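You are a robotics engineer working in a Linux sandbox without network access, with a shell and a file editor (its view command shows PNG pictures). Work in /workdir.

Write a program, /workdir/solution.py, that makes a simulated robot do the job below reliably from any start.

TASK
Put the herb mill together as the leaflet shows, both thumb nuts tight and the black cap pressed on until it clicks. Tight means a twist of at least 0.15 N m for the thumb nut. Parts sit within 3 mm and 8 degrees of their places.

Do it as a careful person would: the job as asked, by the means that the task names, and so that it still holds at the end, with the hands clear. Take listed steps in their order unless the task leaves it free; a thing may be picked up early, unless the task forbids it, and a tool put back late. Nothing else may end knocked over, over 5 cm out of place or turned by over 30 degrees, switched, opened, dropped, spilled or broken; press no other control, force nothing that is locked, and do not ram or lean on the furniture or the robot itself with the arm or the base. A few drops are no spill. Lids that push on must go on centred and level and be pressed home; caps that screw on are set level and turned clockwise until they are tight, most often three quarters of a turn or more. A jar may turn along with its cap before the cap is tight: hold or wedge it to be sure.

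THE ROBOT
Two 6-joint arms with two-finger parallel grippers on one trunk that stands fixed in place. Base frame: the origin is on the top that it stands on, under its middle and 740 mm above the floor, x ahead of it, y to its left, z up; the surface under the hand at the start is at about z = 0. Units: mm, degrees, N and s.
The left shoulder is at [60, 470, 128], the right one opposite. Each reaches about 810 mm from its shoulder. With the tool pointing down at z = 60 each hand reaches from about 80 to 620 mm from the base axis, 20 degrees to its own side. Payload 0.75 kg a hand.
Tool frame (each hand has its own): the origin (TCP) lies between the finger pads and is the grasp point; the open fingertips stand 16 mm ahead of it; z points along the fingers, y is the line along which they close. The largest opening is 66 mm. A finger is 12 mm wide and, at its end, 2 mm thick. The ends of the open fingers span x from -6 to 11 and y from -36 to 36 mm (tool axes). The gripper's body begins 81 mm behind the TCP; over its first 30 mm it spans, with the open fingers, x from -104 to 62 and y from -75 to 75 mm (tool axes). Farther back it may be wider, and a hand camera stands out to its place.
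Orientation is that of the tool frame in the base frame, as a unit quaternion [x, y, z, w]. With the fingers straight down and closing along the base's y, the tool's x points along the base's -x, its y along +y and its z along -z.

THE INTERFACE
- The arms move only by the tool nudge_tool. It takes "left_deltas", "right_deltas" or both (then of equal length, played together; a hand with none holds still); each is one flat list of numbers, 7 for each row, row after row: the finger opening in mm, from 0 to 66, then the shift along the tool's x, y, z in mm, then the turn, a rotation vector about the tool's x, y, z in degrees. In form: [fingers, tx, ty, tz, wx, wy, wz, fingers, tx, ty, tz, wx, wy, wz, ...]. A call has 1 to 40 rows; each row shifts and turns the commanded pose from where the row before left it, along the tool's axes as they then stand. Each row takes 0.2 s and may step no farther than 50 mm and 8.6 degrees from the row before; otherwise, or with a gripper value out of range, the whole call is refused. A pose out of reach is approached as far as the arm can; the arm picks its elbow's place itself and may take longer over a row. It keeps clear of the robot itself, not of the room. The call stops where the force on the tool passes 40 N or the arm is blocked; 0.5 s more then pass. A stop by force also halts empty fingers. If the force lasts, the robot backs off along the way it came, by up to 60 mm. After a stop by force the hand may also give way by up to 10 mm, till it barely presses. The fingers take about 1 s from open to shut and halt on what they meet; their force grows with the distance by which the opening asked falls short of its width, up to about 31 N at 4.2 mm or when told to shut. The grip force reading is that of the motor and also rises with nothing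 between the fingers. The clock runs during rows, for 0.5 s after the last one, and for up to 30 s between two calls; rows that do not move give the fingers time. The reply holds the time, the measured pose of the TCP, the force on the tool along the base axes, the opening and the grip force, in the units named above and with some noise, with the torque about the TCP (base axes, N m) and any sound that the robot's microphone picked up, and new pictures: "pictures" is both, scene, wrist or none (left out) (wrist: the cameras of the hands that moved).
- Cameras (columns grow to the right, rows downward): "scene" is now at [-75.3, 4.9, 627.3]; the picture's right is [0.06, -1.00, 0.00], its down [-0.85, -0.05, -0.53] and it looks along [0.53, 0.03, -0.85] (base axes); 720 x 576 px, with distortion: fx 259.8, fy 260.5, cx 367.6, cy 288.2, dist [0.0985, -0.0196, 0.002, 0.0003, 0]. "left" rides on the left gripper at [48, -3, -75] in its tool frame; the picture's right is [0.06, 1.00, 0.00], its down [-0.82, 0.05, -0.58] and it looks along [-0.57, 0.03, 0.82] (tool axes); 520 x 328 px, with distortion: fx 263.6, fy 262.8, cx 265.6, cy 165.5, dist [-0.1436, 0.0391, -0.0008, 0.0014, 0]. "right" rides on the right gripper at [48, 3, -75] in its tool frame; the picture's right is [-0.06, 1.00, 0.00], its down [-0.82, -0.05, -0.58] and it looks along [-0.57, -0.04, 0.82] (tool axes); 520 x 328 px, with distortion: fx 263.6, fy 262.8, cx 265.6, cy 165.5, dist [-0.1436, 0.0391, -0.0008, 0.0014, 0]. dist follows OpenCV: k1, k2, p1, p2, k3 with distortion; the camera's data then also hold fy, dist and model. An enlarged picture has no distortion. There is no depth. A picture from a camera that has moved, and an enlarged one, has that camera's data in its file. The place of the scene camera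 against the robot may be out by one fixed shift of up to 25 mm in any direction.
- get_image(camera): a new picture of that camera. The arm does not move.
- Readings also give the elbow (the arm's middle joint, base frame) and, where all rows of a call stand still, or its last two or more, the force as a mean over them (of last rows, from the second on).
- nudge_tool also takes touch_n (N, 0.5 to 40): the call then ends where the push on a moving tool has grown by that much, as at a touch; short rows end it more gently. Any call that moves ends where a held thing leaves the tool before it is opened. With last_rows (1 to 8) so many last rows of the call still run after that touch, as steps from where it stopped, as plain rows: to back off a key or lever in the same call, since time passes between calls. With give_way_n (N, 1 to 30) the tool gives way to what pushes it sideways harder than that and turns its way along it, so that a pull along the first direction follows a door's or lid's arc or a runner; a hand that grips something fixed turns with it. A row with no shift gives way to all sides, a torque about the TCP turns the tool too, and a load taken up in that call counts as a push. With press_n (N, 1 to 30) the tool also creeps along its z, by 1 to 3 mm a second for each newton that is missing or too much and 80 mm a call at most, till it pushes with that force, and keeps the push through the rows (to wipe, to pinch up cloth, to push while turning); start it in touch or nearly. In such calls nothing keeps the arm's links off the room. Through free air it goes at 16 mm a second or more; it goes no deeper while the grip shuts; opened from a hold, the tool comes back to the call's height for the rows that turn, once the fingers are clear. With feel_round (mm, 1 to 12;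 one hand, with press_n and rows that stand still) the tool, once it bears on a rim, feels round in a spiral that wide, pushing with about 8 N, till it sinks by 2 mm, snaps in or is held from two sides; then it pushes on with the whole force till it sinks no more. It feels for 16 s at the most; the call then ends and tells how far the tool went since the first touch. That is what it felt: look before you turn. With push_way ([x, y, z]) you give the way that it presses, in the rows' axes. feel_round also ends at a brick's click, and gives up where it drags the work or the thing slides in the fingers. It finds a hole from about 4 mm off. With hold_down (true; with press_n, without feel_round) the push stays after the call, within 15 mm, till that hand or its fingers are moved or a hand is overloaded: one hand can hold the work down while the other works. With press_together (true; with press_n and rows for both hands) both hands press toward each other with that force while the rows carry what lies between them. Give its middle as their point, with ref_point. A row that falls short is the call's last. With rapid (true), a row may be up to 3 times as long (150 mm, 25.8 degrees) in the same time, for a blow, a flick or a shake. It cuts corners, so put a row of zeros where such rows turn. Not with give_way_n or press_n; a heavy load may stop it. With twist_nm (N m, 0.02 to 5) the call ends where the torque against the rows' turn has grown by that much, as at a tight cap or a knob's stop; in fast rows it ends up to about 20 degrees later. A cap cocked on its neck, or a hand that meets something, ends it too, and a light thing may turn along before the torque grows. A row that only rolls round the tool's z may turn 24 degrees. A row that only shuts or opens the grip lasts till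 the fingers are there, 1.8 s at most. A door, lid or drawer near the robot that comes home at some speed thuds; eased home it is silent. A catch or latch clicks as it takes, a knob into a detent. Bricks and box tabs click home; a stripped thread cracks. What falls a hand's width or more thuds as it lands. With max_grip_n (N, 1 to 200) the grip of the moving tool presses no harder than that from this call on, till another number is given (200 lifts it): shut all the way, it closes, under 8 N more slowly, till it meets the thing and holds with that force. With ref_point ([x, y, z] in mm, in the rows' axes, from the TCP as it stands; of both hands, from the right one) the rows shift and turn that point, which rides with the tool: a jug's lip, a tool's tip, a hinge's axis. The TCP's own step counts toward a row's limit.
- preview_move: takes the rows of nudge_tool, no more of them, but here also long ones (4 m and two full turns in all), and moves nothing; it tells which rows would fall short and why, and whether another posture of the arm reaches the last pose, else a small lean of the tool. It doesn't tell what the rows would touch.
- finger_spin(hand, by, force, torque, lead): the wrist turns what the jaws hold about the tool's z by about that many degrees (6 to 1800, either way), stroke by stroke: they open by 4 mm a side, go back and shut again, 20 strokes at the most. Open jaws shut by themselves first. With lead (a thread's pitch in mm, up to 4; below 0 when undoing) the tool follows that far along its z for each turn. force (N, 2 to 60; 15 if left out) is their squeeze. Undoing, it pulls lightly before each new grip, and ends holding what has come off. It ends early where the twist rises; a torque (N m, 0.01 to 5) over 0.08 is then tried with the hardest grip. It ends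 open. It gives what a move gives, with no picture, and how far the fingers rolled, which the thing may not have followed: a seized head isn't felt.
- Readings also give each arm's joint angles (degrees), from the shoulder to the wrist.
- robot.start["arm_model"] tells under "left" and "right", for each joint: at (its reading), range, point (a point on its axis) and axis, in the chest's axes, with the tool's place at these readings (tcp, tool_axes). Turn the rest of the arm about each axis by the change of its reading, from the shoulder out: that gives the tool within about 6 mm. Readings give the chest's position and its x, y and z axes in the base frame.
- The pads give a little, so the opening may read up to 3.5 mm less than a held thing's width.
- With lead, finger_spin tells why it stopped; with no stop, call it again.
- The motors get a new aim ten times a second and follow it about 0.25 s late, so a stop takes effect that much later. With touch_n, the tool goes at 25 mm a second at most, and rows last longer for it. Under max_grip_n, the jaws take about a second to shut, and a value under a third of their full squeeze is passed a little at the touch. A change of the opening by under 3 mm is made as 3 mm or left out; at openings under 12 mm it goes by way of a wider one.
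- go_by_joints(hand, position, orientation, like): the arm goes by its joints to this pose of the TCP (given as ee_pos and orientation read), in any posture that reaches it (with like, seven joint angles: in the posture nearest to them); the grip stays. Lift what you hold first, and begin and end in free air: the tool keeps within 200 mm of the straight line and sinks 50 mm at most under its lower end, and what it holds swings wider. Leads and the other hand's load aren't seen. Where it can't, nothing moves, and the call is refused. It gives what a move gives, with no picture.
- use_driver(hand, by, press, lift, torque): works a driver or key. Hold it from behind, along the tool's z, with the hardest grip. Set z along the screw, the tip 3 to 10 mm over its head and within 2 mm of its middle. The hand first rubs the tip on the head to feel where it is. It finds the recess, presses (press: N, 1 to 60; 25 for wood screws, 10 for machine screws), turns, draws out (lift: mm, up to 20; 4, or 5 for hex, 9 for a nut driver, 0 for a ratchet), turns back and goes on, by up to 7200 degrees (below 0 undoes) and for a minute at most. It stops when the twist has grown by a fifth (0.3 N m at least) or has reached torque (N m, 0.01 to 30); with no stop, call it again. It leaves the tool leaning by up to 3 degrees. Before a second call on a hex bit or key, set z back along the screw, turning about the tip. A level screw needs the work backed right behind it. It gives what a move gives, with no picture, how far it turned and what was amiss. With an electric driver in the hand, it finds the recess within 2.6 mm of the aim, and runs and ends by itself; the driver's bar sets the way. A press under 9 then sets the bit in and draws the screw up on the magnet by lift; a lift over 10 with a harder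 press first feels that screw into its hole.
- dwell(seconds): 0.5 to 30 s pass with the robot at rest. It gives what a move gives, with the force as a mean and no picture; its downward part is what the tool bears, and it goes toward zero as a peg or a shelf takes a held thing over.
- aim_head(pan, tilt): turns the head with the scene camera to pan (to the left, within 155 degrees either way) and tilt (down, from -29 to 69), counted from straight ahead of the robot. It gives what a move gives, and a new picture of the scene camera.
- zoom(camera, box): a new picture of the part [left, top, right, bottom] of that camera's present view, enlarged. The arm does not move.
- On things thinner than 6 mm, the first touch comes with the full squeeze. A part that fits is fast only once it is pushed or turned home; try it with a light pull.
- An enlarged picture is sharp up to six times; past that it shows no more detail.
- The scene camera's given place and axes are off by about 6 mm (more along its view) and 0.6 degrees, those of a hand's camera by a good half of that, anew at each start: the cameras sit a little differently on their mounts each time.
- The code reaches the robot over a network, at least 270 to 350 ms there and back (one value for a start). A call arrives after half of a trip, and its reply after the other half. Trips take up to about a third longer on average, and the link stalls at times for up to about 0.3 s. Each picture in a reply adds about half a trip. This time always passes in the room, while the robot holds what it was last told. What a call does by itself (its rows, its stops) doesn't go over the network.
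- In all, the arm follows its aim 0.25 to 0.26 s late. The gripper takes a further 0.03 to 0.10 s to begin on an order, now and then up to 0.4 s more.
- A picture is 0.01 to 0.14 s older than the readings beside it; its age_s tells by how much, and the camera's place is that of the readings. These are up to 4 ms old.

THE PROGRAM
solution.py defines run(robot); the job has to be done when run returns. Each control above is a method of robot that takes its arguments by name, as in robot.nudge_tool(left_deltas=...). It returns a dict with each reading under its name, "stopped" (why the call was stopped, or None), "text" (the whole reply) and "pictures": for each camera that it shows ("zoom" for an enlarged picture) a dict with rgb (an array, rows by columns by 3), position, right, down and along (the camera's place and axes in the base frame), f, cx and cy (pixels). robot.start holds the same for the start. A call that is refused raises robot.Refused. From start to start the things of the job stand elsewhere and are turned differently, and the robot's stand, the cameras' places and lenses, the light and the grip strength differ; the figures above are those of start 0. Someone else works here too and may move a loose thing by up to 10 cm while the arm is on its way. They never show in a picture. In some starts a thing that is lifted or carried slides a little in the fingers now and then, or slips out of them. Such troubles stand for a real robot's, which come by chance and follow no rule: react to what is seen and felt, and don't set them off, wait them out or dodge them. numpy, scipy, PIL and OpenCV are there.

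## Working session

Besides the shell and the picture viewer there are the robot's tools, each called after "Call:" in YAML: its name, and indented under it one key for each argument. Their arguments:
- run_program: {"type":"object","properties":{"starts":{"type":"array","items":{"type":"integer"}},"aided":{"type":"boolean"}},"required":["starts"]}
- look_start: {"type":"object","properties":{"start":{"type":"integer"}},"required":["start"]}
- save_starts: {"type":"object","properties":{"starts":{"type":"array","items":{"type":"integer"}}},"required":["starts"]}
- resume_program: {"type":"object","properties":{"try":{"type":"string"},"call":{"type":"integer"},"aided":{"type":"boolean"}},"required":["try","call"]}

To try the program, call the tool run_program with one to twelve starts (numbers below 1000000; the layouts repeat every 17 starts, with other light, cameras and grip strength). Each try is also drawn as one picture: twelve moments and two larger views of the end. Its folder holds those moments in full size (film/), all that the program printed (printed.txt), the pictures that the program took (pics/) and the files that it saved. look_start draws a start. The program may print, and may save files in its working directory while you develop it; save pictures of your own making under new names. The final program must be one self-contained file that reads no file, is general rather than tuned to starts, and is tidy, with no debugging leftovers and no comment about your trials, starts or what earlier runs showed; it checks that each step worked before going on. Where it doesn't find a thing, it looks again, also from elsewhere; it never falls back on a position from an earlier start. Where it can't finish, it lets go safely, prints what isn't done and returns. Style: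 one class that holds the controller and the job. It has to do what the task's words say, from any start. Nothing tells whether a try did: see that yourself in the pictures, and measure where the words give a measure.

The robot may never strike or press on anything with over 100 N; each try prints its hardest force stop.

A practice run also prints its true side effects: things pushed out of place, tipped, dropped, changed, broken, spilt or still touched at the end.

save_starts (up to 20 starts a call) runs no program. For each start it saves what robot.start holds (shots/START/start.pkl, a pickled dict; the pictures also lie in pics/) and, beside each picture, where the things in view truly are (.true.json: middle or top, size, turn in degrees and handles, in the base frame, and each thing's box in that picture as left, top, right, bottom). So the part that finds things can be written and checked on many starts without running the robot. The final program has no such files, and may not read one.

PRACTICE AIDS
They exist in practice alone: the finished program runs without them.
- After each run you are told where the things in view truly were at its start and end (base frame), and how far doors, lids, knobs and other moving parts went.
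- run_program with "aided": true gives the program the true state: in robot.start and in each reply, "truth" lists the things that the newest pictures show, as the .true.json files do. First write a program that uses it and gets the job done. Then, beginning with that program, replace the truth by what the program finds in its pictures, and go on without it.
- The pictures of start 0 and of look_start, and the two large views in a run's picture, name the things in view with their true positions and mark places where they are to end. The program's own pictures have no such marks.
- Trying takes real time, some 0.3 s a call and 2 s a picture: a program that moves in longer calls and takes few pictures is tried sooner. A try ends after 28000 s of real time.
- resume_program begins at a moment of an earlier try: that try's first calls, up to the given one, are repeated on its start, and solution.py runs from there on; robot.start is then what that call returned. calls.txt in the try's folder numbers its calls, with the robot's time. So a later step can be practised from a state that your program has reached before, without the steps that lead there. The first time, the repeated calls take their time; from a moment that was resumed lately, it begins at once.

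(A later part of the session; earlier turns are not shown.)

```bash
cd /workdir/dev; cp -r src src_062; cd /workdir/runs; for s in 84 85 86 87 88 89 90 91 94 95 96 97; do echo "== $s"; grep -i -E "click|thud|crack|PRINT" 062_start$s/log.txt | cut -c1-170; done
```

```text
== 84
PRINT Attempt 1 to fit the collar failed: the collar does not sit in its place.
PRINT The herb mill is put together.
== 85
PRINT Attempt 1 to fit the crank failed: the crank does not sit in its place.
PRINT The herb mill is put together.
== 86
PRINT Attempt 1 to fit the second nut failed: the second nut is not where it was.
PRINT The herb mill is put together.
== 87
PRINT The herb mill is put together.
== 88
PRINT Attempt 1 to fit the hopper failed: the hopper is not where it was.
PRINT Attempt 1 to fit the box failed: the box is not home.
PRINT The herb mill is put together.
== 89
PRINT Attempt 1 to fit the box failed: the box slipped out of the fingers.
PRINT The herb mill is put together.
== 90
PRINT Attempt 1 to fit the cap failed: the cap is not where it was.
PRINT The herb mill is put together.
== 91
PRINT Attempt 1 to fit the hopper failed: the hopper is not where it was.
PRINT Attempt 1 to fit the box failed: the box is not home.
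PRINT The herb mill is put together.
== 94
PRINT Attempt 1 to fit the ring failed: the ring slipped out of the fingers.
PRINT Attempt 1 to fit the box failed: the box is not home.
PRINT The herb mill is put together.
== 95
PRINT The herb mill is put together.
== 96
PRINT The herb mill is put together.
== 97
PRINT The herb mill is put together.
```

View /workdir/runs/062_start89/film.png

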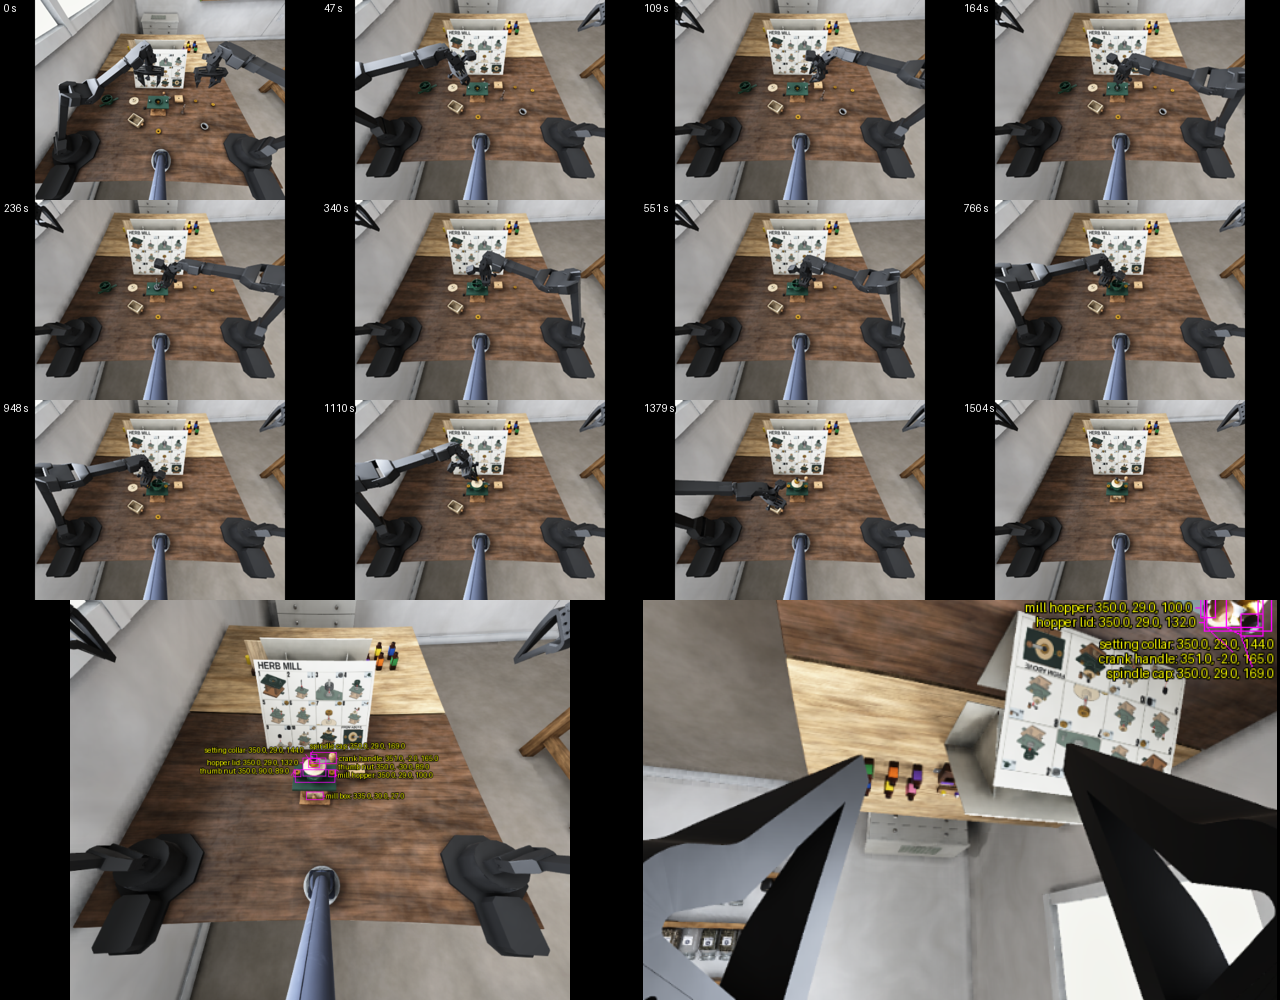

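```bash
cd /workdir/dev; cat src/80_job.py src/85_rest.py src/90_run.py
```

```text
    # ------------------------------------------------------ the thumb nuts

    def roll(self, arm, rows, **options):
        """Play rows of finger opening, shift along the fingers and roll about them. Returns why it stopped."""
        for opening, shift, angle in rows:
            arm.opening, arm.aim = opening, arm.aim @ upright(UP * shift, angle)
        return self.nudge(arm, np.ravel([(opening, 0, 0, shift, 0, 0, angle) for opening, shift, angle in rows]),
                          **options)

    def start_thread(self, arm, seat):
        """Set the held nut on the middle of its stud and give it a first turn."""
        top = raised(seat, SEATS["nut"][1][0]) @ upright([0, 0, 0], STROKE / 2)
        for _ in range(4):
            self.line_up(arm, raised(top, 2))
            self.descend(arm, top[2, 3] - 0.5, 3)
            if norm((self.load(arm) - top)[:2, 3]) < 2:
                self.roll(arm, [(0, 0, STROKE / 4)] * 4)
                self.things[arm.held.name], arm.held = Record(kind="nut", pose=top), None
                return
        raise Trouble(f"the {arm.held.name} could not be set on its stud")

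    def straddle(self, arm, name, seat, grasp, stroke=STROKE):
        """Hold the open fingers round the nut, ready for a stroke. Returns its height above the seat."""
        self.set_fingers(arm, grasp.width + 6)
        view = self.orient(arm)
        others = view.screens + [(self.assembly(), HOME)]
        found = max((refine(view, "nut", raised(seat, rise), others, (0.7, 0.7, 8, 2, 2, 0), (9, 7, 5, 4, 3, 2, 1.5))
                     for rise in (-3, 0, 3, 6)), key=lambda trial: trial.quality)
        self.things[name].pose, height = found.pose, found.pose[2, 3] - seat[2, 3]
        if found.quality < 0.55 or slant(found.pose) > 6 or norm((found.pose - seat)[:2, 3]) > 1.2 or not -2.5 < height < 9.5:
            raise Trouble(f"the {name} does not sit right on its stud")
        self.settle(arm, raised(seat, height + 0.5) @ upright([0, 0, 0], stroke / 2) @ grasp.pose, UP * 12, 1.5, 1.2)
        self.follow(arm, [arm.q], free=False)
        return height

    def run_down(self, arm, name, seat, grasp):
        """Turn the nut down in short strokes, with a light grip that slips once it is seated."""
        back, forth = ([(opening, 0, 0)] + [(opening, 0, way * STROKE / 2)] * 2 + [(opening, 0, 0)]
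                       for opening, way in ((grasp.width + 6, -1), (grasp.width - 2.4, 1)))
        pressing = [(0, 0, 0), (0, 4, 0), (0, 0, STROKE / 2), (0, 0, STROKE / 2), (0, -4, 0)]
        heights = [np.inf] * 6
        while True:
            height = self.straddle(arm, name, seat, grasp)
            if height < 0.5 or height < 1.5 and height > heights[-2] - 0.4:
                return
            if height > heights[-6] - 0.5:
                raise Trouble(f"the {name} does not run down its stud")
            heights.append(height)
            stroke = pressing if height > 5.6 else forth
            self.roll(arm, stroke + (back + stroke) * 3)
            if 1.3 < height <= 5.6:
                self.roll(arm, (back + stroke) * 5)

    def tighten(self, arm, name, seat, grasp):
        """Turn the nut slowly with the full grip until it has twice withstood the twist."""
        withstood = 0
        for _ in range(24):
            self.straddle(arm, name, seat, grasp, 24)
            stopped = self.roll(arm, [(0, 0, 0)] * 2 + [(0, 0, 3)] * 8, twist_nm=TWIST)
            withstood = withstood + 1 if "torque" in (stopped or "") else 0
            if stopped:
                self.set_fingers(arm, grasp.width + 6)
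                self.take_up_aim(arm)
            if withstood == 2:
                return
        raise Trouble(f"the {name} does not get tight")

    def screw_on(self, name):
        """Set a nut on a free stud, and turn it tight.

        One that sits on a stud already is left there, unless it is still high up and would not go down.
        """
        choices, pose = [grasp for grasp in grasps("nut") if slant(grasp.pose) > 179], self.things[name].pose
        near = [seat for seat in self.seats(name)
                if norm((pose - seat.pose)[:3, 3]) < (5 if self.balked else 10) and slant(pose) < 9]
        self.balked = False
        if near:
            plan = self.holds(name, near, choices)[0]
            arm, seat, grasp = plan.arm, plan.seat.pose, plan.grasp
            self.things[name].pose = raised(seat, np.clip(pose[2, 3] - seat[2, 3], 2, 6))
            self.approach(name, plan)
        else:
            arm, seat = self.carry_over(name, choices)
            grasp = arm.held.grasp
            self.start_thread(arm, seat)
        self.balked = True
        self.run_down(arm, name, seat, grasp)
        self.balked = False
        self.tighten(arm, name, seat, grasp)
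        self.let_go(arm, grasp.width + 6)
        self.confirm(arm, name, seat)

    # -------------------------------------- the cap, the box and the crank

    def press_on(self, name):
        """Set the cap on the spindle and press harder and harder until it clicks."""
        arm, seat = self.carry_over(name, grasps("cap"))
        self.snapped = False
        self.enter(arm, seat, SEATS["cap"][1][0], ("feel",))
        for force in (8, 13, 18, 23, 28, 33):
            if not self.snapped:
                self.follow(arm, [arm.q], push=UP * -force, still=3)
        self.follow(arm, [arm.q], free=False)
        self.let_go(arm, arm.held.grasp.opening)
        if not self.snapped:
            raise Trouble("the cap did not click")
        self.confirm(arm, name, seat)

    def shove(self, arm, tool_at, depth, end, step, limit):
        """Move the box deeper in steps, pushing harder, up to the limit, where it does not give.

        tool_at gives the tool's pose for each depth of the box. Returns the depth that was reached.
        """
        force = 0.0
        while depth < end - 1 and force <= limit:
            goal = min(depth + step, end)
            self.follow(arm, [self.joints(arm, tool_at(goal))], push=AHEAD * force)
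            reached = goal + (carry(self.tool(arm), UP * 16) - carry(tool_at(goal), UP * 16))[0]
            force = force + 1.2 if reached < depth + 1.5 else max(0.0, force - 0.1 * max(0, reached - goal))
            depth = reached
        self.follow(arm, [arm.q], free=False)
        return depth

    def feed(self, arm, depth):
        """Rest the rear end of the held box on the mill's foot, and slide it this far into the slot."""
        nosed = frame(axes=turn([0, 0.7, 0]))
        for aside in (0, 3, -3, 0, 6, -6):
            ready = frame(LEFT * aside) @ slot(-7) @ nosed
            self.bring(arm, raised(ready, 5), free=False)
            self.check_load(arm)
            self.settle(arm, raised(ready, 4) @ inverse(arm.held.pose), carry(arm.held.pose, [52.5, 0, 0]), 1.0)
            self.descend(arm, FLOOR - 2, 0.5)
            offset = frame([0, aside, np.clip(self.height(arm, ready) + 0.3, -2, 3)])
            reached = self.shove(arm, lambda at: offset @ slot(at) @ nosed @ inverse(arm.held.pose), -7, depth, 3.5, 7)
            if reached > 10:
                return
            self.bring(arm, offset @ slot(-9), free=False)
        raise Trouble("the box does not go into its slot")

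    def plan_push(self, name, depth):
        """The best hand for pushing the box home from this depth, and the tool's pose for each depth."""
        def course(first, last):
            swing = difference(last, first)[3:]
            return lambda at: slot(at) @ touching_knob(
                turn(swing * np.clip((at - depth) / max(BOX_DEPTH - depth, 10), 0, 1)) @ first[:3, :3])

        room, best = self.surroundings([name]), Record(cost=np.inf)
        tools = [touching_knob(pointing(yaw, lean) @ turn(UP * roll)) for yaw, lean, roll in
                 product(range(-105, 106, 15), range(10, 61, 10), range(0, 360, 90)) if pointing(yaw, lean)[0, 2] < 0.55]
        for arm in self.arms:
            starts, ends = (sorted([(self.awkwardness(arm, [slot(at) @ tool], 0, room) + self.misgiving(name, arm, tool), k)
                                    for k, tool in enumerate(tools)])[:25] for at in (depth - 6, BOX_DEPTH + 6))
            for (near, a), (far, b) in product(starts, ends):
                cost = near + far + norm(difference(tools[b], tools[a])[3:]) / 15
                if cost < best.cost:
                    tool_at = course(tools[a], tools[b])
                    if self.awkwardness(arm, list(map(tool_at, np.linspace(depth, BOX_DEPTH, 9))), 0, room) < np.inf:
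                        best = Record(arm=arm, tool_at=tool_at, cost=cost)
        if best.cost == np.inf:
            raise Stuck("no hand can push the box home")
        return best.arm, best.tool_at

    def push_home(self, name):
        """Push the box in by its knob with the shut fingers, until it goes no farther."""
        box = self.things[name]
        depth = box.pose[0, 3] - slot(0)[0, 3]
        arm, tool_at = self.plan_push(name, depth)
        limit = min(2.5 + 1.2 * sum(tried.name == name for tried in self.tried), 7)
        self.tried.append(Record(name=name, side=arm.side, way=tool_at(depth)[:3, 2]))
        self.park(self.other(arm))
        self.set_fingers(arm, 0)
        self.travel(arm, tool_at(depth - 6) @ frame(UP * -45))
        view = self.orient(arm, carry(box.pose, CLOUDS["box"]))
        others = view.screens + [(self.assembly(), HOME)]
        seen = refine(view, "box", polish(view, "box", box.pose, 8, 3, others).pose, others, (3, 3, 3, 1, 1, 2))
        miss = frame(carry(seen.pose if seen.quality > 0.55 else box.pose, KNOB) - carry(slot(depth), KNOB))
        self.slide(arm, miss @ tool_at(depth - 6), 4)
        self.settle(arm, miss @ tool_at(depth - 6), UP * 16, 1.5)
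        depth = self.shove(arm, lambda at: miss @ tool_at(at), depth - 6, BOX_DEPTH + 8, 7, limit)
        box.pose = slot(min(depth, BOX_DEPTH))
        self.slide(arm, miss @ tool_at(depth - 14), 4, free=False)
        self.let_go(arm, 8)
        self.set_fingers(arm, 66)
        self.park(arm)
        self.search_slot(name)

    def slide_in(self, name):
        """Feed the box into its slot as far as the hand has room, and push it home."""
        if not in_slot(self.things[name].pose, 8):
            seats = [seat_at(slot(depth), slot(-12), raised(slot(-12), 30), cost=150 / depth) for depth in (16, 24, 36, 48)]
            plan = self.fetch(name, seats, grasps("box"))
            arm = plan.arm
            self.travel(arm, plan.seat.passes[1] @ inverse(arm.held.pose))
            self.orient(arm)
            self.bring(arm, raised(slot(-12), 8), free=False)
            self.feed(arm, plan.seat.pose[0, 3] - slot(0)[0, 3])
            self.let_go(arm, plan.grasp.opening)
        if not in_slot(self.things[name].pose, BOX_DEPTH - 1.5):
            self.push_home(name)
        if name not in self.things or not in_slot(self.things[name].pose, BOX_DEPTH - 1.5):
            raise Trouble("the box is not home")
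        self.fitted.append(name)

    def crank_offset(self, seat):
        """Look which way the fitted crank points, and tell the turn that it is short of its seat."""
        crank = self.things["crank"] = Record(kind="crank", pose=seat)
        view = self.orient(None)
        others = self.in_the_way(view, seat[:3, 3], ["crank"])
        found = refine(view, "crank", polish(view, "crank", seat, 1, 180, others, seat).pose, others, (0.6, 0.6, 1, 2, 2, 3))
        if found.quality < 0.5:
            raise Trouble("the crank does not show on the spindle")
        crank.pose = found.pose
        return wrap(heading(seat[:3, 0]) - heading(found.pose[:3, 0]))

    def point_crank(self, again):
        """Turn the crank by its knob until it points as in the leaflet, if it has swung aside."""
        seat = self.seats("crank")[0].pose
        choices = [grasp for grasp in grasps("crank", True) if grasp.width > 20 and slant(grasp.pose) > 140]
        for _ in range(7):
            self.clear_hands()
            offset = self.crank_offset(seat)
            if abs(offset) < 4:
                return
            crank = self.things["crank"]
            arc = [upright([0, 0, 0], angle) for angle in np.linspace(0, np.clip(offset, -60, 60), 13)]
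            holds = self.holds("crank", [seat_at(*[swing @ crank.pose for swing in arc[::-4]])], choices)
            plan = self.best_hold("crank", holds, crank.pose, self.surroundings(["crank"]))
            if not plan:
                raise Stuck("no hand can reach the crank's knob")
            self.approach("crank", plan)
            self.set_fingers(plan.arm, 0)
            self.follow(plan.arm, [self.joints(plan.arm, swing @ self.tool(plan.arm)) for swing in arc], free=False)
            crank.pose = arc[-1] @ crank.pose
            self.let_go(plan.arm, plan.grasp.opening)
        raise Trouble("the crank does not stay as it is turned")

    # ------------------------------------------------------ the whole job

    def put_back(self, arm):
        """Put the held part on a free spot of the table, or else where it was taken from."""
        held = arm.held
        self.lift(arm)
        grasp = Record(pose=inverse(held.pose), opening=held.grasp.opening, cost=0)
        stops = [seat_at(upright(spot, yaw) @ stance @ twin, cost=rank / 10 + slant(stance) / 10)
                 for stance in resting(held.kind, held.origin) for rank, spot in enumerate(self.free_spots(held.name)[:60])
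                 for yaw in range(0, 360 if period(held.kind, stance) else 1, 30) for twin in twins(held.kind)]
        poses = [hold.seat.pose for hold in self.holds(held.name, stops, [grasp]) if hold.arm is arm]
        self.put_down(arm, poses[0] if poses else held.origin)

    def withdraw(self, arm):
        """Draw the empty hand back from what it is near, and raise it over all that may lie on the table."""
        room = self.surroundings()
        if self.clearance(arm, arm.q, room) < 15:
            self.let_go(arm, min(self.width(arm) + 6, 66) if arm.opening < self.width(arm) - 1.5 else arm.opening)
        start, path = self.tool(arm), []
        least = min(self.clearance(arm, arm.q, room), 8) - 1
        for rise in range(10, round(150 - start[2, 3]), 10):
            path.append(self.joints(arm, raised(start, rise)))
            if self.clearance(arm, path[-1], room) < least:
                path.pop()
                break
        if path:
            self.follow(arm, path, free=False)

    def clear_hands(self):
        """Put down whatever is held, and park both arms."""
        for arm in self.arms:
            if arm.held and self.width(arm) < arm.held.grasp.width / 2:
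                arm.held = None
            for _ in range(3):
                if arm.held:
                    with suppress(Trouble):
                        self.put_back(arm)
            if arm.held:
                self.let_go(arm, arm.held.grasp.opening)
            if np.abs(arm.q - PARKED).max() > 4:
                self.withdraw(arm)
                self.park(arm)

    def take_stock(self, name):
        """Find all loose parts anew, and see whether the one in work has come to sit in its place."""
        self.clear_hands()
        pose = self.things[name].pose if name in self.things else None
        if name == "box" and (pose is None or in_slot(pose, -10)):
            self.search_slot(name)
        elif pose is None or pose[2, 3] > 45:
            self.search_mill(name)
        known = dict(self.things)
        self.survey(fallen=True)
        for part in self.loose():
            if part in ORDER and self.things[part] is not known.get(part) or part == name != "box":
                self.examine(part)
        self.find_all(fallen=True)
        if name in self.things and KIND[name] not in ("nut", "box") and (name != "cap" or self.snapped):
            pose = self.things[name].pose
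            seat = min((seat.pose for seat in self.seats(name)), key=lambda seat: norm(difference(pose, seat)))
            if norm((pose - seat)[:3, 3]) < 5:
                with suppress(Trouble):
                    self.confirm(None, name, seat)

    def persist(self, task, step):
        """Carry out a step, starting it afresh where something goes wrong."""
        hopeless = 0
        for attempt in range(ATTEMPTS):
            try:
                return step(attempt > 0)
            except (Trouble, self.robot.Refused, ValueError, LookupError) as trouble:
                print(f"Attempt {attempt + 1} to {task} failed: {trouble}.")
                hopeless += isinstance(trouble, Stuck)
                if hopeless == 3:
                    break
        raise Trouble(f"it was not possible to {task}")

    def prepare(self, again):
        """Find the mill and the parts, and get to know the arms."""
        if "mill" not in self.things:
            self.find_mill()
        elif again:
            self.clear_hands()
        self.survey()
        for arm in self.arms:
            if len(arm.sightings) < 4:
                self.calibrate(arm)
                self.park(arm)
        self.find_all()

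    def fit_part(self, name, again):
        if again or name not in self.things:
            self.take_stock(name)
        if name not in self.things:
            raise Stuck(f"the {name} is nowhere to be seen")
        if name not in self.fitted:
            {"nut": self.screw_on, "cap": self.press_on, "box": self.slide_in}.get(KIND[name], self.set_on)(name)

    def assemble(self):
        self.persist("find the mill and its parts", self.prepare)
        for name in ORDER:
            self.persist(f"fit the {name}", partial(self.fit_part, name))
        self.persist("point the crank as in the leaflet", self.point_crank)

    def work(self):
        try:
            self.assemble()
            print("The herb mill is put together.")
        except Trouble as trouble:
            undone = [name for name in ORDER if name not in self.fitted]
            print(f"Giving up: {trouble}. Parts not fitted: {', '.join(undone) or 'none'}.")
        with suppress(Trouble, self.robot.Refused):
            self.clear_hands()


def run(robot):
    MillAssembler(robot).work()
```

```bash
cd /workdir/runs; awk '/checkpoint crank/,/checkpoint cap/' 062_start87/log.txt | cut -c1-220; grep -l -i click 0*/log.txt | wc -l; grep -h -i -E "microph|sound|heard" 06*/log.txt | cut -c1-200 | sort | uniq -c | sort -rn | head
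```

```text
=== checkpoint crank call 462 clock 1085.0 cpu 82
PLAN cap left cost 1.6 lean 24 to [  0.   0. 161.] w 17.5 [array([ 68.,  28.,  95.,  14.,  37., 147.]), array([ 51.,  21.,  73.,  15.,  69., 137.])]
 #466 inspect cap q 0.90/1.00 [-123.6  -52.8   -0.7] t0.0 y90.0 
 #468 inspect cap q 0.91/1.00 [-123.8  -52.6   -0.1] t0.1 y90.0 
 #469 settle t1107 tool [-123.3  -47.7   19. ] F [-2.1  3.2  0.7] Mz 0.02 w 31.2 lag [ 0.4 -0.5 -0.7  0.5 -0.6 -0.7]
 #472 regard cap q 0.86/1.00 [-123.4  -54.5   26.8] t0.8 y90.0 
 #472 regard cap q 0.85/1.00 [-123.4  -54.6   26.9] t1.1 y90.0 
 #474 orient q 0.80 [ 1.71 -2.84  0.31  0.2   0.27 -0.22]
 #475 bring t1120 [ -0.6  -0.1 172.5] t0.3 y89.8 F [ 4.  -5.3  1.8] Mz 0.03 w 16.8 lag [ 0.4 -1.8  0.1  0.2 -0.3 -0.2]
 #476 orient q 0.83 [-0.13 -0.53  0.46  0.04  0.08  0.01]
 #477 regard cap q 0.87/1.00 [ -0.9  -0.5 172.9] t0.1 y89.9 
 #477 regard cap q 0.87/1.00 [ -0.9  -0.5 172.7] t0.2 y89.9 
 #478 settle t1123 [ -0.4  -0.  172.7] t0.5 y89.7 F [-0.5  0.7  0.1] Mz -0.01 w 16.8 lag [-0.  -0.4 -0.1  0.2 -0.4 -0.1]
 #479 descend t1126 [ -0.1  -0.6 162.9] t1.1 y89.8 F [-0.2  0.3  3.1] Mz -0.01 w 16.8 lag [ 0.  -0.3  0.1 -0.1 -0.1 -0.1]
  #481 nudge_tool heard: snap
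 #484 let_go t1135 tool [ -0.5  20.3 223.9] F [-0.9 -0.4 -2.2] Mz 0.01 w 31.8 lag [-0.3 -1.6 -1.  -0.1  0.1  0.4]
 #485 orient q 0.82 [ 1.63 -0.25 -0.06  0.18  0.32  0.04]
 #485 confirm cap q 0.99/1.00 [  0.    0.2 160. ] t0.4 y90.0 
=== checkpoint cap call 485 clock 1134.9 cpu 88
0
      2   #502 nudge_tool heard: snap
      1   #605 nudge_tool heard: snap
      1   #592 nudge_tool heard: snap
      1   #564 nudge_tool heard: snap
      1   #563 nudge_tool heard: snap
      1   #546 nudge_tool heard: snap
      1   #541 nudge_tool heard: snap
      1   #539 nudge_tool heard: snap
      1   #530 nudge_tool heard: snap
      1   #524 nudge_tool heard: snap
```

```bash
cd /workdir/runs; for s in 84 85 86 87 88 89 90 91 94 95 96 97; do echo "== $s: $(grep -E 'heard' 062_start$s/log.txt | sed 's/.*heard: //' | tr '\n' ';') twist stops: $(grep STOP 062_start$s/log.txt | sed 's/.*Mz //; s/ lag.*//' | tr '\n' ' ')"; done; grep -n "TWIST\b" /workdir/dev/src/*.py | head -3
```

```text
== 84: snap; twist stops: -0.19 -0.14 -0.20 -0.13 
== 85: snap; twist stops: -0.11 -0.13 -0.08 -0.13 
== 86: snap; twist stops: -0.11 -0.24 -0.13 -0.18 
== 87: snap; twist stops: -0.25 -0.22 -0.23 -0.23 
== 88: snap; twist stops: -0.22 -0.26 -0.31 -0.31 
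== 89: snap; twist stops: -0.19 -0.19 -0.08 -0.22 
== 90: snap; twist stops: -0.14 -0.17 -0.16 -0.13 
== 91: snap; twist stops: -0.12 -0.20 -0.27 -0.24 
== 94: snap; twist stops: -0.13 -0.17 -0.10 -0.14 
== 95: snap; twist stops: -0.14 -0.19 -0.11 -0.19 
== 96: snap; twist stops: -0.21 -0.26 -0.24 -0.21 
== 97: snap; twist stops: -0.19 -0.22 -0.15 -0.27 
/workdir/dev/src/20_shapes.py:90:TWIST = 0.19        # N m that a nut has to withstand; 0.15 counts as tight
/workdir/dev/src/80_job.py:60:            stopped = self.roll(arm, [(0, 0, 0)] * 2 + [(0, 0, 3)] * 8, twist_nm=TWIST)
```

```bash
cd /workdir/runs; for s in 88 91 94; do echo "=== $s"; awk '/checkpoint cap/,0' 062_start$s/log.txt | cut -c1-200 | grep -v -E "orient" | head -90; done
```

```text
=== 88
=== checkpoint cap call 477 clock 1207.5 cpu 143
PLAN box left cost 10.3 lean 7 to [-78.   0.   7.] w 8.2 [array([ 67.,  20.,  99.,  -8.,  67., 138.]), array([ 68.,  25.,  90.,   0.,  59., -26.])]
 #480 inspect box q 0.90/0.81 [-141.3   93.    -2.4] t0.2 y160.9 
 #482 inspect box q 0.94/0.71 [-141.3   92.9    0.2] t0.1 y160.8 
 #485 settle t1226 tool [-112.2   82.1   46.2] F [ 0.5 -2.6  0.3] Mz 0.04 w 20.0 lag [ 0.1 -1.2 -0.3  0.2 -0.1  0.2]
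 #488 regard box q 0.93/0.61 [-142.5   96.4   25.5] t0.6 y161.0 
 #488 regard box q 0.94/0.61 [-142.4   96.4   25.5] t0.6 y161.0 
 #491 bring t1244 [-113.1    0.4   14.6] t0.3 y-0.2 F [-0.8 -1.   0.4] Mz -0.02 w 6.9 lag [-0.1 -0.5 -0.1  0.2 -0.  -0. ]
 #492 bring t1246 [-110.6    4.4   10. ] t1.3 y0.1 F [-2.6  4.9 -0.9] Mz 0.01 w 6.9 lag [-0.2 -0.6 -0.7  0.4 -0.4 -0.5]
 #494 regard box q 0.91/0.61 [-110.9    3.9   10. ] t1.2 y0.2 
 #494 regard box q 0.91/0.61 [-110.9    3.9   10. ] t1.2 y0.2 
 #495 settle t1248 [-108.3    0.2   10.6] t0.7 y0.2 F [-1.   0.4  0.6] Mz 0.02 w 6.9 lag [-0.  -0.5 -0.7  0.1  0.2 -0.2]
 #496 descend t1251 [-108.3    1.3    6.6] t0.8 y0.2 F [-1.9  3.3  1.7] Mz -0.06 w 6.9 lag [ 0.  -0.3 -0.6  0.2  0.2 -0.2]
 #499 push 1.2 tip [-131.   -0.   37.] F [-2.2, 3.2, -0.6] q [ 70.  24.  91.   1.  59. -24.]
 #500 push 1.2 tip [-130.     0.    37.3] F [-3.1, 2.7, -0.1] q [ 70.  24.  91.   1.  59. -25.]
 #501 push 2.4 tip [-123.6   -0.1   38.1] F [-3.0, 2.3, 0.6] q [ 69.  24.  91.   1.  59. -25.]
 #502 push 2.1 tip [-118.9   -0.1   38.5] F [-3.6, 1.7, -0.2] q [ 68.  25.  90.   1.  60. -26.]
 #503 push 2.0 tip [-114.9   -0.2   38.1] F [-3.7, 1.6, -0.9] q [ 68.  25.  89.   1.  60. -26.]
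 #504 push 1.9 tip [-110.7   -0.3   38. ] F [-3.9, 1.5, -0.6] q [ 67.  25.  89.   1.  60. -27.]
 #505 push 1.8 tip [-108.7   -0.4   38.1] F [-2.9, 1.5, -1.5] q [ 67.  25.  89.   1.  60. -27.]
 #508 let_go t1268 tool [-109.1    8.   100.3] F [-0.7 -1.  -2.9] Mz -0.03 w 20.0 lag [-0.  -2.2 -0.1 -0.2 -0.6  0.4]
 #512 push_home box q 0.87/0.33 [-78.4   2.    7.3] t0.6 y-0.8 
 #514 settle t1296 tool [-144.4   -1.5   36.3] F [ 0.4  2.2 -1.2] Mz -0.02 w 0.0 lag [ 0.2 -1.9 -1.1 -0.4  0.5  0.4]
 #520 push 1.2 tip [-116.1    8.1   21.6] F [-5.0, -5.0, 5.6] q [72. 27. 92. -3. 37.  4.]
 #521 push 2.4 tip [-115.9    8.2   21.5] F [-8.4, -4.1, 6.8] q [72. 27. 92. -3. 37.  4.]
 #522 push 3.6 tip [-115.6    8.1   21.4] F [-9.2, -2.1, 6.8] q [72. 27. 92. -3. 37.  4.]
 #526 let_go t1314 tool [-135.6  -15.4   77.8] F [ 0.7  5.4 -1. ] Mz -0.03 w 8.1 lag [ 0.2 -1.8 -0.5 -0.5  0.4  0.6]
 #529 search_slot box q 0.92/0.60 [-57.    1.2   7.3] t0.3 y-2.9 
 #529 search_slot box q 0.86/0.58 [-56.7   2.6   7. ] t1.4 y-1.9 
 #529 search_slot box q 0.92/0.60 [-57.1   1.2   7.5] t0.2 y-2.9 
 #529 search_slot box q 0.91/0.60 [-57.1   1.2   7.4] t0.2 y-2.8 
 #529 search_slot box q 0.62/0.55 [-49.1   0.8   7.2] t0.2 y-3.0 
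 #529 search_slot box q 0.61/0.56 [-49.5   0.9   7.1] t0.5 y-2.4 
PRINT Attempt 1 to fit the box failed: the box is not home.
=== checkpoint trouble529 call 529 clock 1323.9 cpu 161
 #530 search_slot box q 0.92/0.60 [-57.    1.2   7.3] t0.3 y-2.9 
 #530 search_slot box q 0.85/0.58 [-56.7   2.6   7. ] t1.4 y-2.0 
 #530 search_slot box q 0.92/0.60 [-57.1   1.2   7.5] t0.2 y-2.9 
 #530 search_slot box q 0.91/0.60 [-57.1   1.2   7.4] t0.2 y-2.8 
 #530 search_slot box q 0.63/0.55 [-49.1   0.8   7.2] t0.1 y-3.0 
 #530 search_slot box q 0.59/0.56 [-49.4   1.    7.1] t0.5 y-2.3 
STOCK {'spindle rest': '[  68.9 -159.8    0. ] t0.1 y-0.3', 'box': '[-57.    1.2   7.3] t0.3 y-2.9'} missing []
=== checkpoint stock536 call 536 clock 1323.9 cpu 166
 #539 push_home box q 0.78/0.27 [-57.1   1.4   7.4] t0.3 y-2.7 
 #540 settle t1355 tool [-126.4    7.5   30.8] F [-1.9  3.   0.7] Mz 0.10 w 0.0 lag [ 0.2 -0.5 -0.7 -0.9 -0.4  1.1]
 #555 push 1.2 tip [-72.8  -3.5  17.7] F [-6.3, 3.0, 0.6] q [ 65.  19. 109.  -7.  22.   6.]
 #556 push 2.4 tip [-72.6  -3.4  17.7] F [-7.8, 2.2, 2.6] q [ 66.  19. 109.  -7.  22.   7.]
 #557 push 3.6 tip [-72.4  -4.   17.7] F [-12.3, 3.0, 2.2] q [ 65.  19. 109.  -7.  22.   6.]
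 #558 push 4.8 tip [-72.4  -4.1  17.7] F [-14.1, 2.5, 3.0] q [ 65.  19. 109.  -7.  22.   6.]
 #562 let_go t1386 tool [-99.9  25.6  73.2] F [ 2.  -4.1 -1.4] Mz 0.02 w 8.1 lag [ 0.6 -1.7  0.2 -0.8 -0.2  0.9]
 #565 search_slot box q 0.83/0.31 [-13.9  -0.7   6.9] t0.5 y-0.0 
 #565 search_slot box q 0.82/0.31 [-13.3   1.1   6.9] t0.7 y2.4 
 #565 search_slot box q 0.78/0.30 [-13.9  -1.7   6.9] t0.7 y-1.3 
 #565 search_slot box q 0.67/0.31 [-15.6   1.5   7.1] t1.4 y3.7 
 #565 search_slot box q 0.59/0.31 [-16.2  -3.3   7.2] t0.5 y-4.3 
 #565 search_slot box q 0.53/0.38 [-21.3  -0.5   7. ] t0.2 y0.6 
=== checkpoint box call 565 clock 1394.1 cpu 178
 #566 crank_offset crank q 0.79/0.84 [ -0.1  -0.6 149.4] t0.8 y-92.1 
PRINT The herb mill is put together.
END []
=== 91
=== checkpoint cap call 479 clock 1221.0 cpu 158
PLAN box left cost 17.5 lean 0 to [-86.   0.   7.] w 58 [array([ 52., -17., 148.,   2.,  50., -98.]), array([  72.,   18.,  102.,    2.,   60., -106.])]
 #482 inspect box q 0.92/0.59 [-97.  250.5  -1.4] t0.3 y28.5 
 #484 inspect box q 0.90/0.58 [-97.6 250.7  -0.4] t0.4 y28.5 
 #485 settle t1240 tool [-122.   237.1   34. ] F [0.2 0.2 1.1] Mz 0.01 w 66.0 lag [ 0.4  0.   0.  -0.2 -0.2  0.5]
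 #490 regard box q 0.89/0.57 [-81.8 240.1  29. ] t0.9 y27.7 
 #490 regard box q 0.89/0.57 [-81.8 240.1  29. ] t0.9 y27.7 
 #493 bring t1258 [-114.4   -0.2   13.4] t0.2 y0.2 F [-0.5  0.2  1.4] Mz -0.08 w 57.1 lag [-0.1 -0.4 -0.2 -0.1 -0.1  0.4]
 #494 bring t1260 [-109.7   -0.1   10. ] t0.3 y0.3 F [-1.8  3.5 -0.1] Mz 0.00 w 57.1 lag [-0.4 -0.3 -1.1  0.5  0.3 -0.8]
 #496 regard box q 0.91/0.57 [-109.7   -0.2   10.1] t0.3 y0.3 
 #496 regard box q 0.91/0.57 [-109.7   -0.2   10.1] t0.3 y0.3 
 #496 settle t1260 [-109.7   -0.2   10.1] t0.3 y0.3 F [-1.8  3.5 -0.1] Mz 0.00 w 57.1 lag [-0.4 -0.3 -1.1  0.5  0.3 -0.8]
 #497 descend t1264 [-110.2   -0.2    5.6] t1.1 y0.1 F [-0.1  2.5  1.8] Mz 0.03 w 57.1 lag [-0.3 -0.2 -0.6  0.1 -0.1 -0.5]
 #500 push 1.2 tip [-127.5    0.1   24.2] F [-0.2, -1.1, -2.7] q [  73.   18.  103.    2.   59. -104.]
 #501 push 0.9 tip [-122.     0.2   23.6] F [-1.5, 4.3, 2.2] q [  73.   19.  102.    2.   60. -105.]
 #502 push 0.7 tip [-117.4   -0.8   26.2] F [-2.3, 3.9, -1.5] q [  72.   18.  102.    2.   60. -105.]
 #503 push 0.6 tip [-113.4   -0.6   23.8] F [-1.2, 4.0, 1.2] q [  72.   19.  101.    2.   60. -106.]
 #506 let_go t1277 tool [-111.5    0.2   83. ] F [ 0.2 -1.  -2.2] Mz -0.05 w 66.0 lag [-0.  -1.6 -1.   0.3  0.3 -0.2]
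 #509 push_home box q 0.75/0.37 [-87.    0.    4.9] t0.2 y0.8 
 #512 settle t1294 tool [-155.1    4.6   36.9] F [ 0.3 -0.4 -2.1] Mz -0.05 w 0.0 lag [ 0.1 -1.6 -0.5 -0.1 -0.5  0.4]
 #519 push 1.2 tip [-121.8   -4.    19.1] F [-7.6, 5.1, 5.1] q [  74.    9.  120.   -2.   30. -130.]
 #520 push 2.4 tip [-121.5   -4.    18.7] F [-9.2, 5.8, 7.7] q [  74.    9.  120.   -2.   30. -130.]
 #521 push 3.6 tip [-121.1   -3.9   18.7] F [-12.6, 8.7, 6.5] q [  74.    9.  120.   -3.   30. -130.]
 #525 let_go t1314 tool [-135.1   15.5   81.2] F [ 1.1 -1.2 -1.6] Mz 0.01 w 7.9 lag [-0.3 -1.4 -0.9  0.2  0.3  0. ]
 #528 search_slot box q 0.93/0.58 [-56.7  -1.1   7.1] t0.6 y2.9 
 #528 search_slot box q 0.93/0.57 [-56.8  -1.2   7.2] t0.6 y2.8 
 #528 search_slot box q 0.93/0.58 [-56.9  -1.2   7.3] t0.5 y2.9 
 #528 search_slot box q 0.93/0.57 [-56.9  -1.2   7.4] t0.5 y2.8 
 #528 search_slot box q 0.62/0.53 [-49.9  -0.7   7.1] t0.9 y3.0 
 #528 search_slot box q 0.66/0.53 [-47.7  -0.8   7.3] t1.5 y2.6 
PRINT Attempt 1 to fit the box failed: the box is not home.
=== checkpoint trouble528 call 528 clock 1322.7 cpu 170
 #529 search_slot box q 0.93/0.58 [-56.7  -1.1   7.1] t0.6 y2.9 
 #529 search_slot box q 0.94/0.57 [-56.8  -1.2   7.2] t0.6 y2.8 
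 #529 search_slot box q 0.93/0.58 [-56.9  -1.2   7.3] t0.5 y2.9 
 #529 search_slot box q 0.93/0.57 [-56.9  -1.2   7.4] t0.5 y2.8 
 #529 search_slot box q 0.63/0.53 [-49.7  -0.7   7.1] t0.8 y3.1 
 #529 search_slot box q 0.66/0.53 [-47.6  -0.8   7.3] t1.5 y2.6 
STOCK {'spindle rest': '[  69.1 -159.5    0. ] t0.1 y89.9', 'box': '[-56.6  -1.3   7.2] t0.6 y2.8'} missing []
=== checkpoint stock535 call 535 clock 1322.7 cpu 175
 #538 push_home box q 0.91/0.27 [-57.   -2.4   7.8] t0.6 y3.1 
 #539 settle t1351 tool [-121.9   -2.8   36.7] F [-0.7  4.   0.2] Mz -0.02 w 0.0 lag [ 0.1 -0.4 -0.9 -0.1 -0.1 -0.1]
 #543 push 1.2 tip [-112.6   -9.    21.3] F [-7.8, 5.9, 8.1] q [ 72.   9. 120.   1.  28.   3.]
 #544 push 2.4 tip [-112.3   -9.2   21.2] F [-9.4, 5.6, 7.7] q [ 72.   9. 120.   1.  28.   3.]
 #545 push 3.6 tip [-111.7   -8.8   20.9] F [-10.6, 4.9, 8.2] q [ 72.   9. 120.   1.  28.   3.]
 #546 push 4.8 tip [-84.9  -3.3  21.4] F [-1.4, 1.5, 1.5] q [ 69.  10. 120.   0.  27.   3.]
 #547 push 2.8 tip [-71.2  -9.8  20.8] F [-3.7, 2.0, 5.3] q [ 69.  10. 123. -13.  18.  24.]
 #548 push 2.2 tip [-70.2 -12.4  19.7] F [-11.9, 8.8, 7.2] q [ 69.  10. 123. -14.  17.  25.]
 #549 push 2.2 tip [-70.2 -12.1  19.6] F [-9.2, 3.1, 4.5] q [ 69.  10. 123. -13.  18.  24.]
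 #550 push 3.4 tip [-70.1 -12.4  19.5] F [-10.7, 4.5, 10.0] q [ 69.  10. 123. -13.  17.  24.]
 #551 push 4.6 tip [-70.  -12.4  19.5] F [-13.5, 3.6, 6.9] q [ 69.  10. 123. -13.  17.  24.]
 #555 let_go t1375 tool [-95.3  16.2  73.5] F [ 1.7 -3.6 -1.7] Mz 0.01 w 7.9 lag [-0.1 -1.3 -0.4  1.1  0.3 -1.2]
 #558 search_slot box q 0.87/0.30 [-14.   -0.1   6.9] t0.2 y0.5 
 #558 search_slot box q 0.86/0.30 [-14.    1.1   6.8] t0.9 y1.6 
 #558 search_slot box q 0.86/0.30 [-14.   -1.1   7. ] t0.8 y-0.6 
 #558 search_slot box q 0.66/0.31 [-15.7   2.3   7.2] t0.9 y3.8 
 #558 search_slot box q 0.56/0.38 [-22.8   1.2   7. ] t0.6 y3.3 
 #558 search_slot box q 0.56/0.30 [-16.7  -3.2   7.1] t0.4 y-4.0 
=== checkpoint box call 558 clock 1383.2 cpu 184
 #559 crank_offset crank q 0.82/0.82 [  0.6  -0.3 149.1] t2.2 y-92.8 
PRINT The herb mill is put together.
END []
=== 94
=== checkpoint cap call 528 clock 1274.5 cpu 100
PLAN box left cost 9.6 lean 7 to [-78.   0.   7.] w 58 [array([ 65.,  17., 106.,   9.,  57., 105.]), array([  69.,   29.,   85.,   -6.,   66., -109.])]
 #533 inspect box q 0.97/0.63 [-167.1   43.6   -1.7] t0.4 y-134.4 
 #535 inspect box q 0.97/0.61 [-167.    43.5   -0.1] t0.7 y-134.4 
 #537 settle t1306 tool [-146.7   64.9   33.1] F [ 0.6 -3.  -1.5] Mz 0.00 w 66.0 lag [ 0.1 -1.6 -0.5  0.1  0.   0.3]
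 #540 regard box q 0.94/0.60 [-166.2   43.    23.6] t0.7 y-134.4 
 #540 regard box q 0.94/0.60 [-166.2   43.    23.6] t0.8 y-134.4 
 #544 bring t1327 [-114.4   -0.3   15.1] t0.4 y0.1 F [ 0.2 -0.3  0.9] Mz -0.03 w 57.2 lag [-0.3 -0.1 -0.7 -0.1  0.4  0.3]
 #545 bring t1328 [-109.4    0.9   10.5] t0.7 y0.1 F [-2.   4.8 -0.6] Mz 0.09 w 57.2 lag [-0.2 -0.2 -1.5  0.1  0.4 -0.4]
 #547 regard box q 0.94/0.60 [-109.5    0.9   10.4] t0.8 y0.0 
 #547 regard box q 0.94/0.60 [-109.5    0.9   10.4] t0.8 y0.0 
 #550 settle t1334 [-109.2    0.8   10.3] t0.8 y0.0 F [ 1.  -0.9 -2. ] Mz -0.02 w 57.2 lag [ 0.  -1.8 -0.8 -0.1 -0.1  0.2]
 #551 descend t1337 [-109.2    0.5    6.1] t0.9 y0.1 F [-0.9  2.9  2.9] Mz 0.09 w 57.2 lag [ 0.  -0.2 -0.6 -0.1  0.1  0.2]
 #556 push 1.2 tip [-126.    -0.    24.1] F [-4.9, 6.5, -0.2] q [  71.   28.   87.   -6.   66. -106.]
 #557 push 2.4 tip [-113.     0.8   25. ] F [-2.3, 2.8, 0.2] q [  69.   28.   86.   -6.   66. -106.]
 #558 push 1.4 tip [-103.4    1.    24.9] F [-3.6, 4.5, -0.6] q [  68.   29.   86.   -6.   66. -108.]
 #561 let_go t1352 tool [-111.1   -1.3   86.6] F [ 1.   0.  -2.1] Mz 0.03 w 66.0 lag [ 0.2 -1.9 -0.9  0.2 -0.1 -0.4]
 #564 push_home box q 0.88/0.65 [-75.2   0.2   7. ] t0.2 y1.0 
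 #567 settle t1372 tool [-140.2    3.5   39.5] F [ 1.  -0.9 -2.5] Mz -0.02 w 0.0 lag [ 0.1 -2.  -0.4 -0.1 -0.1  0.4]
 #574 push 1.2 tip [-111.2   -3.6   20.7] F [-7.4, 7.7, 8.2] q [ 68.  20. 102.  -3.  42. -43.]
 #575 push 2.4 tip [-110.8   -3.7   20.7] F [-9.3, 7.0, 8.6] q [ 68.  20. 102.  -3.  42. -42.]
 #576 push 3.6 tip [-110.6   -3.6   20.6] F [-11.3, 4.6, 10.2] q [ 68.  20. 103.  -3.  41. -42.]
 #580 let_go t1392 tool [-125.1   16.4   86. ] F [-0.5 -1.3 -3.1] Mz -0.04 w 8.1 lag [-0.2 -1.6 -1.   0.1  0.2  0.3]
 #583 search_slot box q 0.94/0.56 [-52.   -1.1   7.1] t0.3 y2.6 
 #583 search_slot box q 0.93/0.56 [-52.   -1.1   7.2] t0.3 y2.5 
 #583 search_slot box q 0.94/0.56 [-52.1  -1.1   7.2] t0.3 y2.6 
 #583 search_slot box q 0.93/0.56 [-52.1  -1.1   7.3] t0.3 y2.5 
 #583 search_slot box q 0.61/0.52 [-45.5  -0.9   7.2] t1.3 y2.4 
 #583 search_slot box q 0.63/0.52 [-45.4  -0.8   7.1] t1.2 y2.8 
PRINT Attempt 1 to fit the box failed: the box is not home.
=== checkpoint trouble583 call 583 clock 1400.5 cpu 117
 #584 search_slot box q 0.94/0.56 [-52.   -1.1   7.1] t0.3 y2.6 
 #584 search_slot box q 0.93/0.56 [-52.   -1.1   7.2] t0.3 y2.4 
 #584 search_slot box q 0.94/0.56 [-52.1  -1.1   7.2] t0.3 y2.6 
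 #584 search_slot box q 0.93/0.56 [-52.1  -1.1   7.3] t0.3 y2.5 
 #584 search_slot box q 0.60/0.52 [-45.1  -0.9   7.1] t1.0 y2.5 
 #584 search_slot box q 0.62/0.52 [-45.4  -0.8   7.1] t1.2 y2.9 
STOCK {'spindle rest': '[  69.2 -159.9    0. ] t0.1 y-0.3', 'box': '[-52.   -0.9   7.1] t0.3 y2.6'} missing []
=== checkpoint stock590 call 590 clock 1400.5 cpu 122
 #593 push_home box q 0.78/0.30 [-51.8  -1.4   6.7] t0.3 y2.9 
 #598 settle t1438 tool [-121.    -3.2   32.2] F [-0.1  0.7  1.5] Mz 0.00 w 0.0 lag [ 0.1 -0.4 -0.6  0.1  0.7 -0. ]
 #601 push 1.2 tip [-110.5   -9.7   15.7] F [-7.7, 7.1, 3.2] q [ 68.  18. 111.  -9.  25.  16.]
 #602 push 2.4 tip [-92.5  -3.9  16.7] F [-0.5, 0.3, -1.2] q [ 66.  18. 111.  -9.  24.  16.]
 #603 push 1.3 tip [-79.8  -5.5  17.3] F [-2.0, 3.1, 0.9] q [ 64.  19. 109.  -6.  25.  11.]
 #604 push 0.7 tip [-72.8  -8.3  16.8] F [-6.0, 4.2, 1.6] q [ 63.  20. 108.  -3.  25.   7.]
 #605 push 0.7 tip [-72.6 -10.8  16.1] F [-6.5, 6.2, 3.2] q [ 63.  20. 108.  -2.  25.   5.]
 #606 push 1.9 tip [-72.6 -11.   16.2] F [-8.6, 3.3, -0.4] q [ 63.  20. 107.  -2.  26.   5.]
 #607 push 3.1 tip [-72.4 -11.1  16.2] F [-8.6, 1.0, 1.0] q [ 63.  20. 107.  -1.  26.   5.]
 #608 push 4.3 tip [-72.3 -11.2  16.2] F [-10.7, 3.0, 0.1] q [ 63.  20. 107.  -1.  25.   5.]
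 #612 let_go t1461 tool [-101.5   18.9   68.8] F [ 1.9 -3.3 -1. ] Mz 0.00 w 8.1 lag [ 0.3 -1.8  0.2  0.2 -0.2 -0.4]
 #615 search_slot box q 0.82/0.30 [-13.9  -0.8   6.8] t0.3 y0.3 
 #615 search_slot box q 0.85/0.30 [-14.    0.4   6.9] t0.9 y1.8 
 #615 search_slot box q 0.74/0.29 [-13.7  -2.3   7. ] t1.0 y-2.1 
 #615 search_slot box q 0.77/0.31 [-15.6   1.4   7.1] t1.5 y3.6 
 #615 search_slot box q 0.49/0.38 [-21.9   1.2   7.1] t0.3 y3.7 
 #615 search_slot box q 0.54/0.38 [-22.5  -0.7   7.1] t0.7 y0.4 
=== checkpoint box call 615 clock 1469.2 cpu 133
 #616 crank_offset crank q 0.81/0.84 [ -0.1  -0.8 149.4] t1.1 y-91.4 
PRINT The herb mill is put together.
END []
```

```bash
cd /workdir/runs; for s in 85 94 89; do echo "=== $s"; awk '/checkpoint hopper/,/checkpoint second_nut/' 062_start$s/log.txt | grep -E "twist|stopp|torque|checkpoint" | cut -c1-260; done; grep -n "twist_nm" 062_start85/calls.txt | head -3 | cut -c1-400
```

```text
=== 85
=== checkpoint hopper call 147 clock 311.7 cpu 44
 #234 twist Mz 0.08 lag 0.82 grip 23.8 
 #239 twist Mz 0.13 lag 1.08 grip 24.4 
 #244 twist Mz 0.22 lag 1.00 grip 24.4 
 #249 twist Mz 0.18 lag 1.08 grip 24.3 
  #254 nudge_tool stopped in row 4 (right hand): the torque grew by the amount asked; the commanded pose is now the measured one
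 #254 twist Mz -0.11 lag 0.00 grip 23.8 STOP
  #261 nudge_tool stopped in row 5 (right hand): the torque grew by the amount asked; the commanded pose is now the measured one
 #261 twist Mz -0.13 lag 0.00 grip 24.0 STOP
=== checkpoint first_nut call 266 clock 611.5 cpu 54
  #376 nudge_tool stopped in row 7 (left hand): the torque grew by the amount asked; the commanded pose is now the measured one
 #376 twist Mz -0.08 lag 0.00 grip 23.8 STOP
  #383 nudge_tool stopped in row 8 (left hand): the torque grew by the amount asked; the commanded pose is now the measured one
 #383 twist Mz -0.13 lag 0.00 grip 24.2 STOP
=== checkpoint second_nut call 388 clock 954.4 cpu 68
=== 94
=== checkpoint hopper call 155 clock 347.1 cpu 60
 #230 twist Mz 0.08 lag 0.62 grip 33.4 
 #235 twist Mz 0.09 lag 0.74 grip 33.3 
 #240 twist Mz 0.04 lag 0.46 grip 33.2 
 #245 twist Mz 0.08 lag 0.52 grip 32.7 
 #250 twist Mz 0.05 lag 0.71 grip 32.9 
 #255 twist Mz 0.07 lag 0.38 grip 33.0 
 #260 twist Mz 0.06 lag 0.52 grip 33.0 
 #265 twist Mz 0.13 lag 0.62 grip 33.1 
 #270 twist Mz 0.21 lag 0.71 grip 32.9 
  #275 nudge_tool stopped in row 7 (right hand): the torque grew by the amount asked; the commanded pose is now the measured one
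 #275 twist Mz -0.13 lag 0.00 grip 32.6 STOP
  #282 nudge_tool stopped in row 7 (right hand): the torque grew by the amount asked; the commanded pose is now the measured one
 #282 twist Mz -0.17 lag 0.00 grip 33.3 STOP
=== checkpoint first_nut call 287 clock 681.5 cpu 72
  #394 nudge_tool stopped in row 5 (left hand): the torque grew by the amount asked; the commanded pose is now the measured one
 #394 twist Mz -0.10 lag 0.00 grip 32.9 STOP
  #402 nudge_tool stopped in row 5 (left hand): the torque grew by the amount asked; the commanded pose is now the measured one
 #402 twist Mz -0.14 lag 0.00 grip 32.6 STOP
=== checkpoint second_nut call 407 clock 1030.1 cpu 86
=== 89
=== checkpoint hopper call 144 clock 310.9 cpu 43
  #232 nudge_tool stopped in row 9 (right hand): the torque grew by the amount asked; the commanded pose is now the measured one
 #232 twist Mz -0.19 lag 0.00 grip 28.4 STOP
  #239 nudge_tool stopped in row 10 (right hand): the torque grew by the amount asked; the commanded pose is now the measured one
 #239 twist Mz -0.19 lag 0.00 grip 28.1 STOP
=== checkpoint first_nut call 244 clock 612.3 cpu 52
 #337 twist Mz 0.05 lag -0.20 grip 28.1 
 #342 twist Mz 0.05 lag -0.52 grip 28.5 
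 #347 twist Mz 0.05 lag -0.74 grip 28.3 
 #352 twist Mz 0.09 lag -0.32 grip 27.8 
 #357 twist Mz 0.07 lag -0.53 grip 28.3 
 #362 twist Mz 0.04 lag -0.68 grip 27.9 
 #369 twist Mz 0.09 lag -0.45 grip 28.0 
 #374 twist Mz 0.02 lag -0.46 grip 27.9 
 #379 twist Mz 0.04 lag -0.27 grip 28.0 
 #384 twist Mz 0.06 lag -0.37 grip 28.0 
 #389 twist Mz 0.05 lag -0.61 grip 27.7 
 #394 twist Mz 0.04 lag -0.76 grip 27.8 
 #399 twist Mz 0.09 lag -0.48 grip 28.2 
 #404 twist Mz 0.17 lag -0.71 grip 27.9 
  #409 nudge_tool stopped in row 5 (left hand): the torque grew by the amount asked; the commanded pose is now the measured one
 #409 twist Mz -0.08 lag 0.00 grip 28.0 STOP
  #416 nudge_tool stopped in row 5 (left hand): the torque grew by the amount asked; the commanded pose is now the measured one
 #416 twist Mz -0.22 lag 0.00 grip 28.4 STOP
=== checkpoint second_nut call 421 clock 1025.0 cpu 72
```

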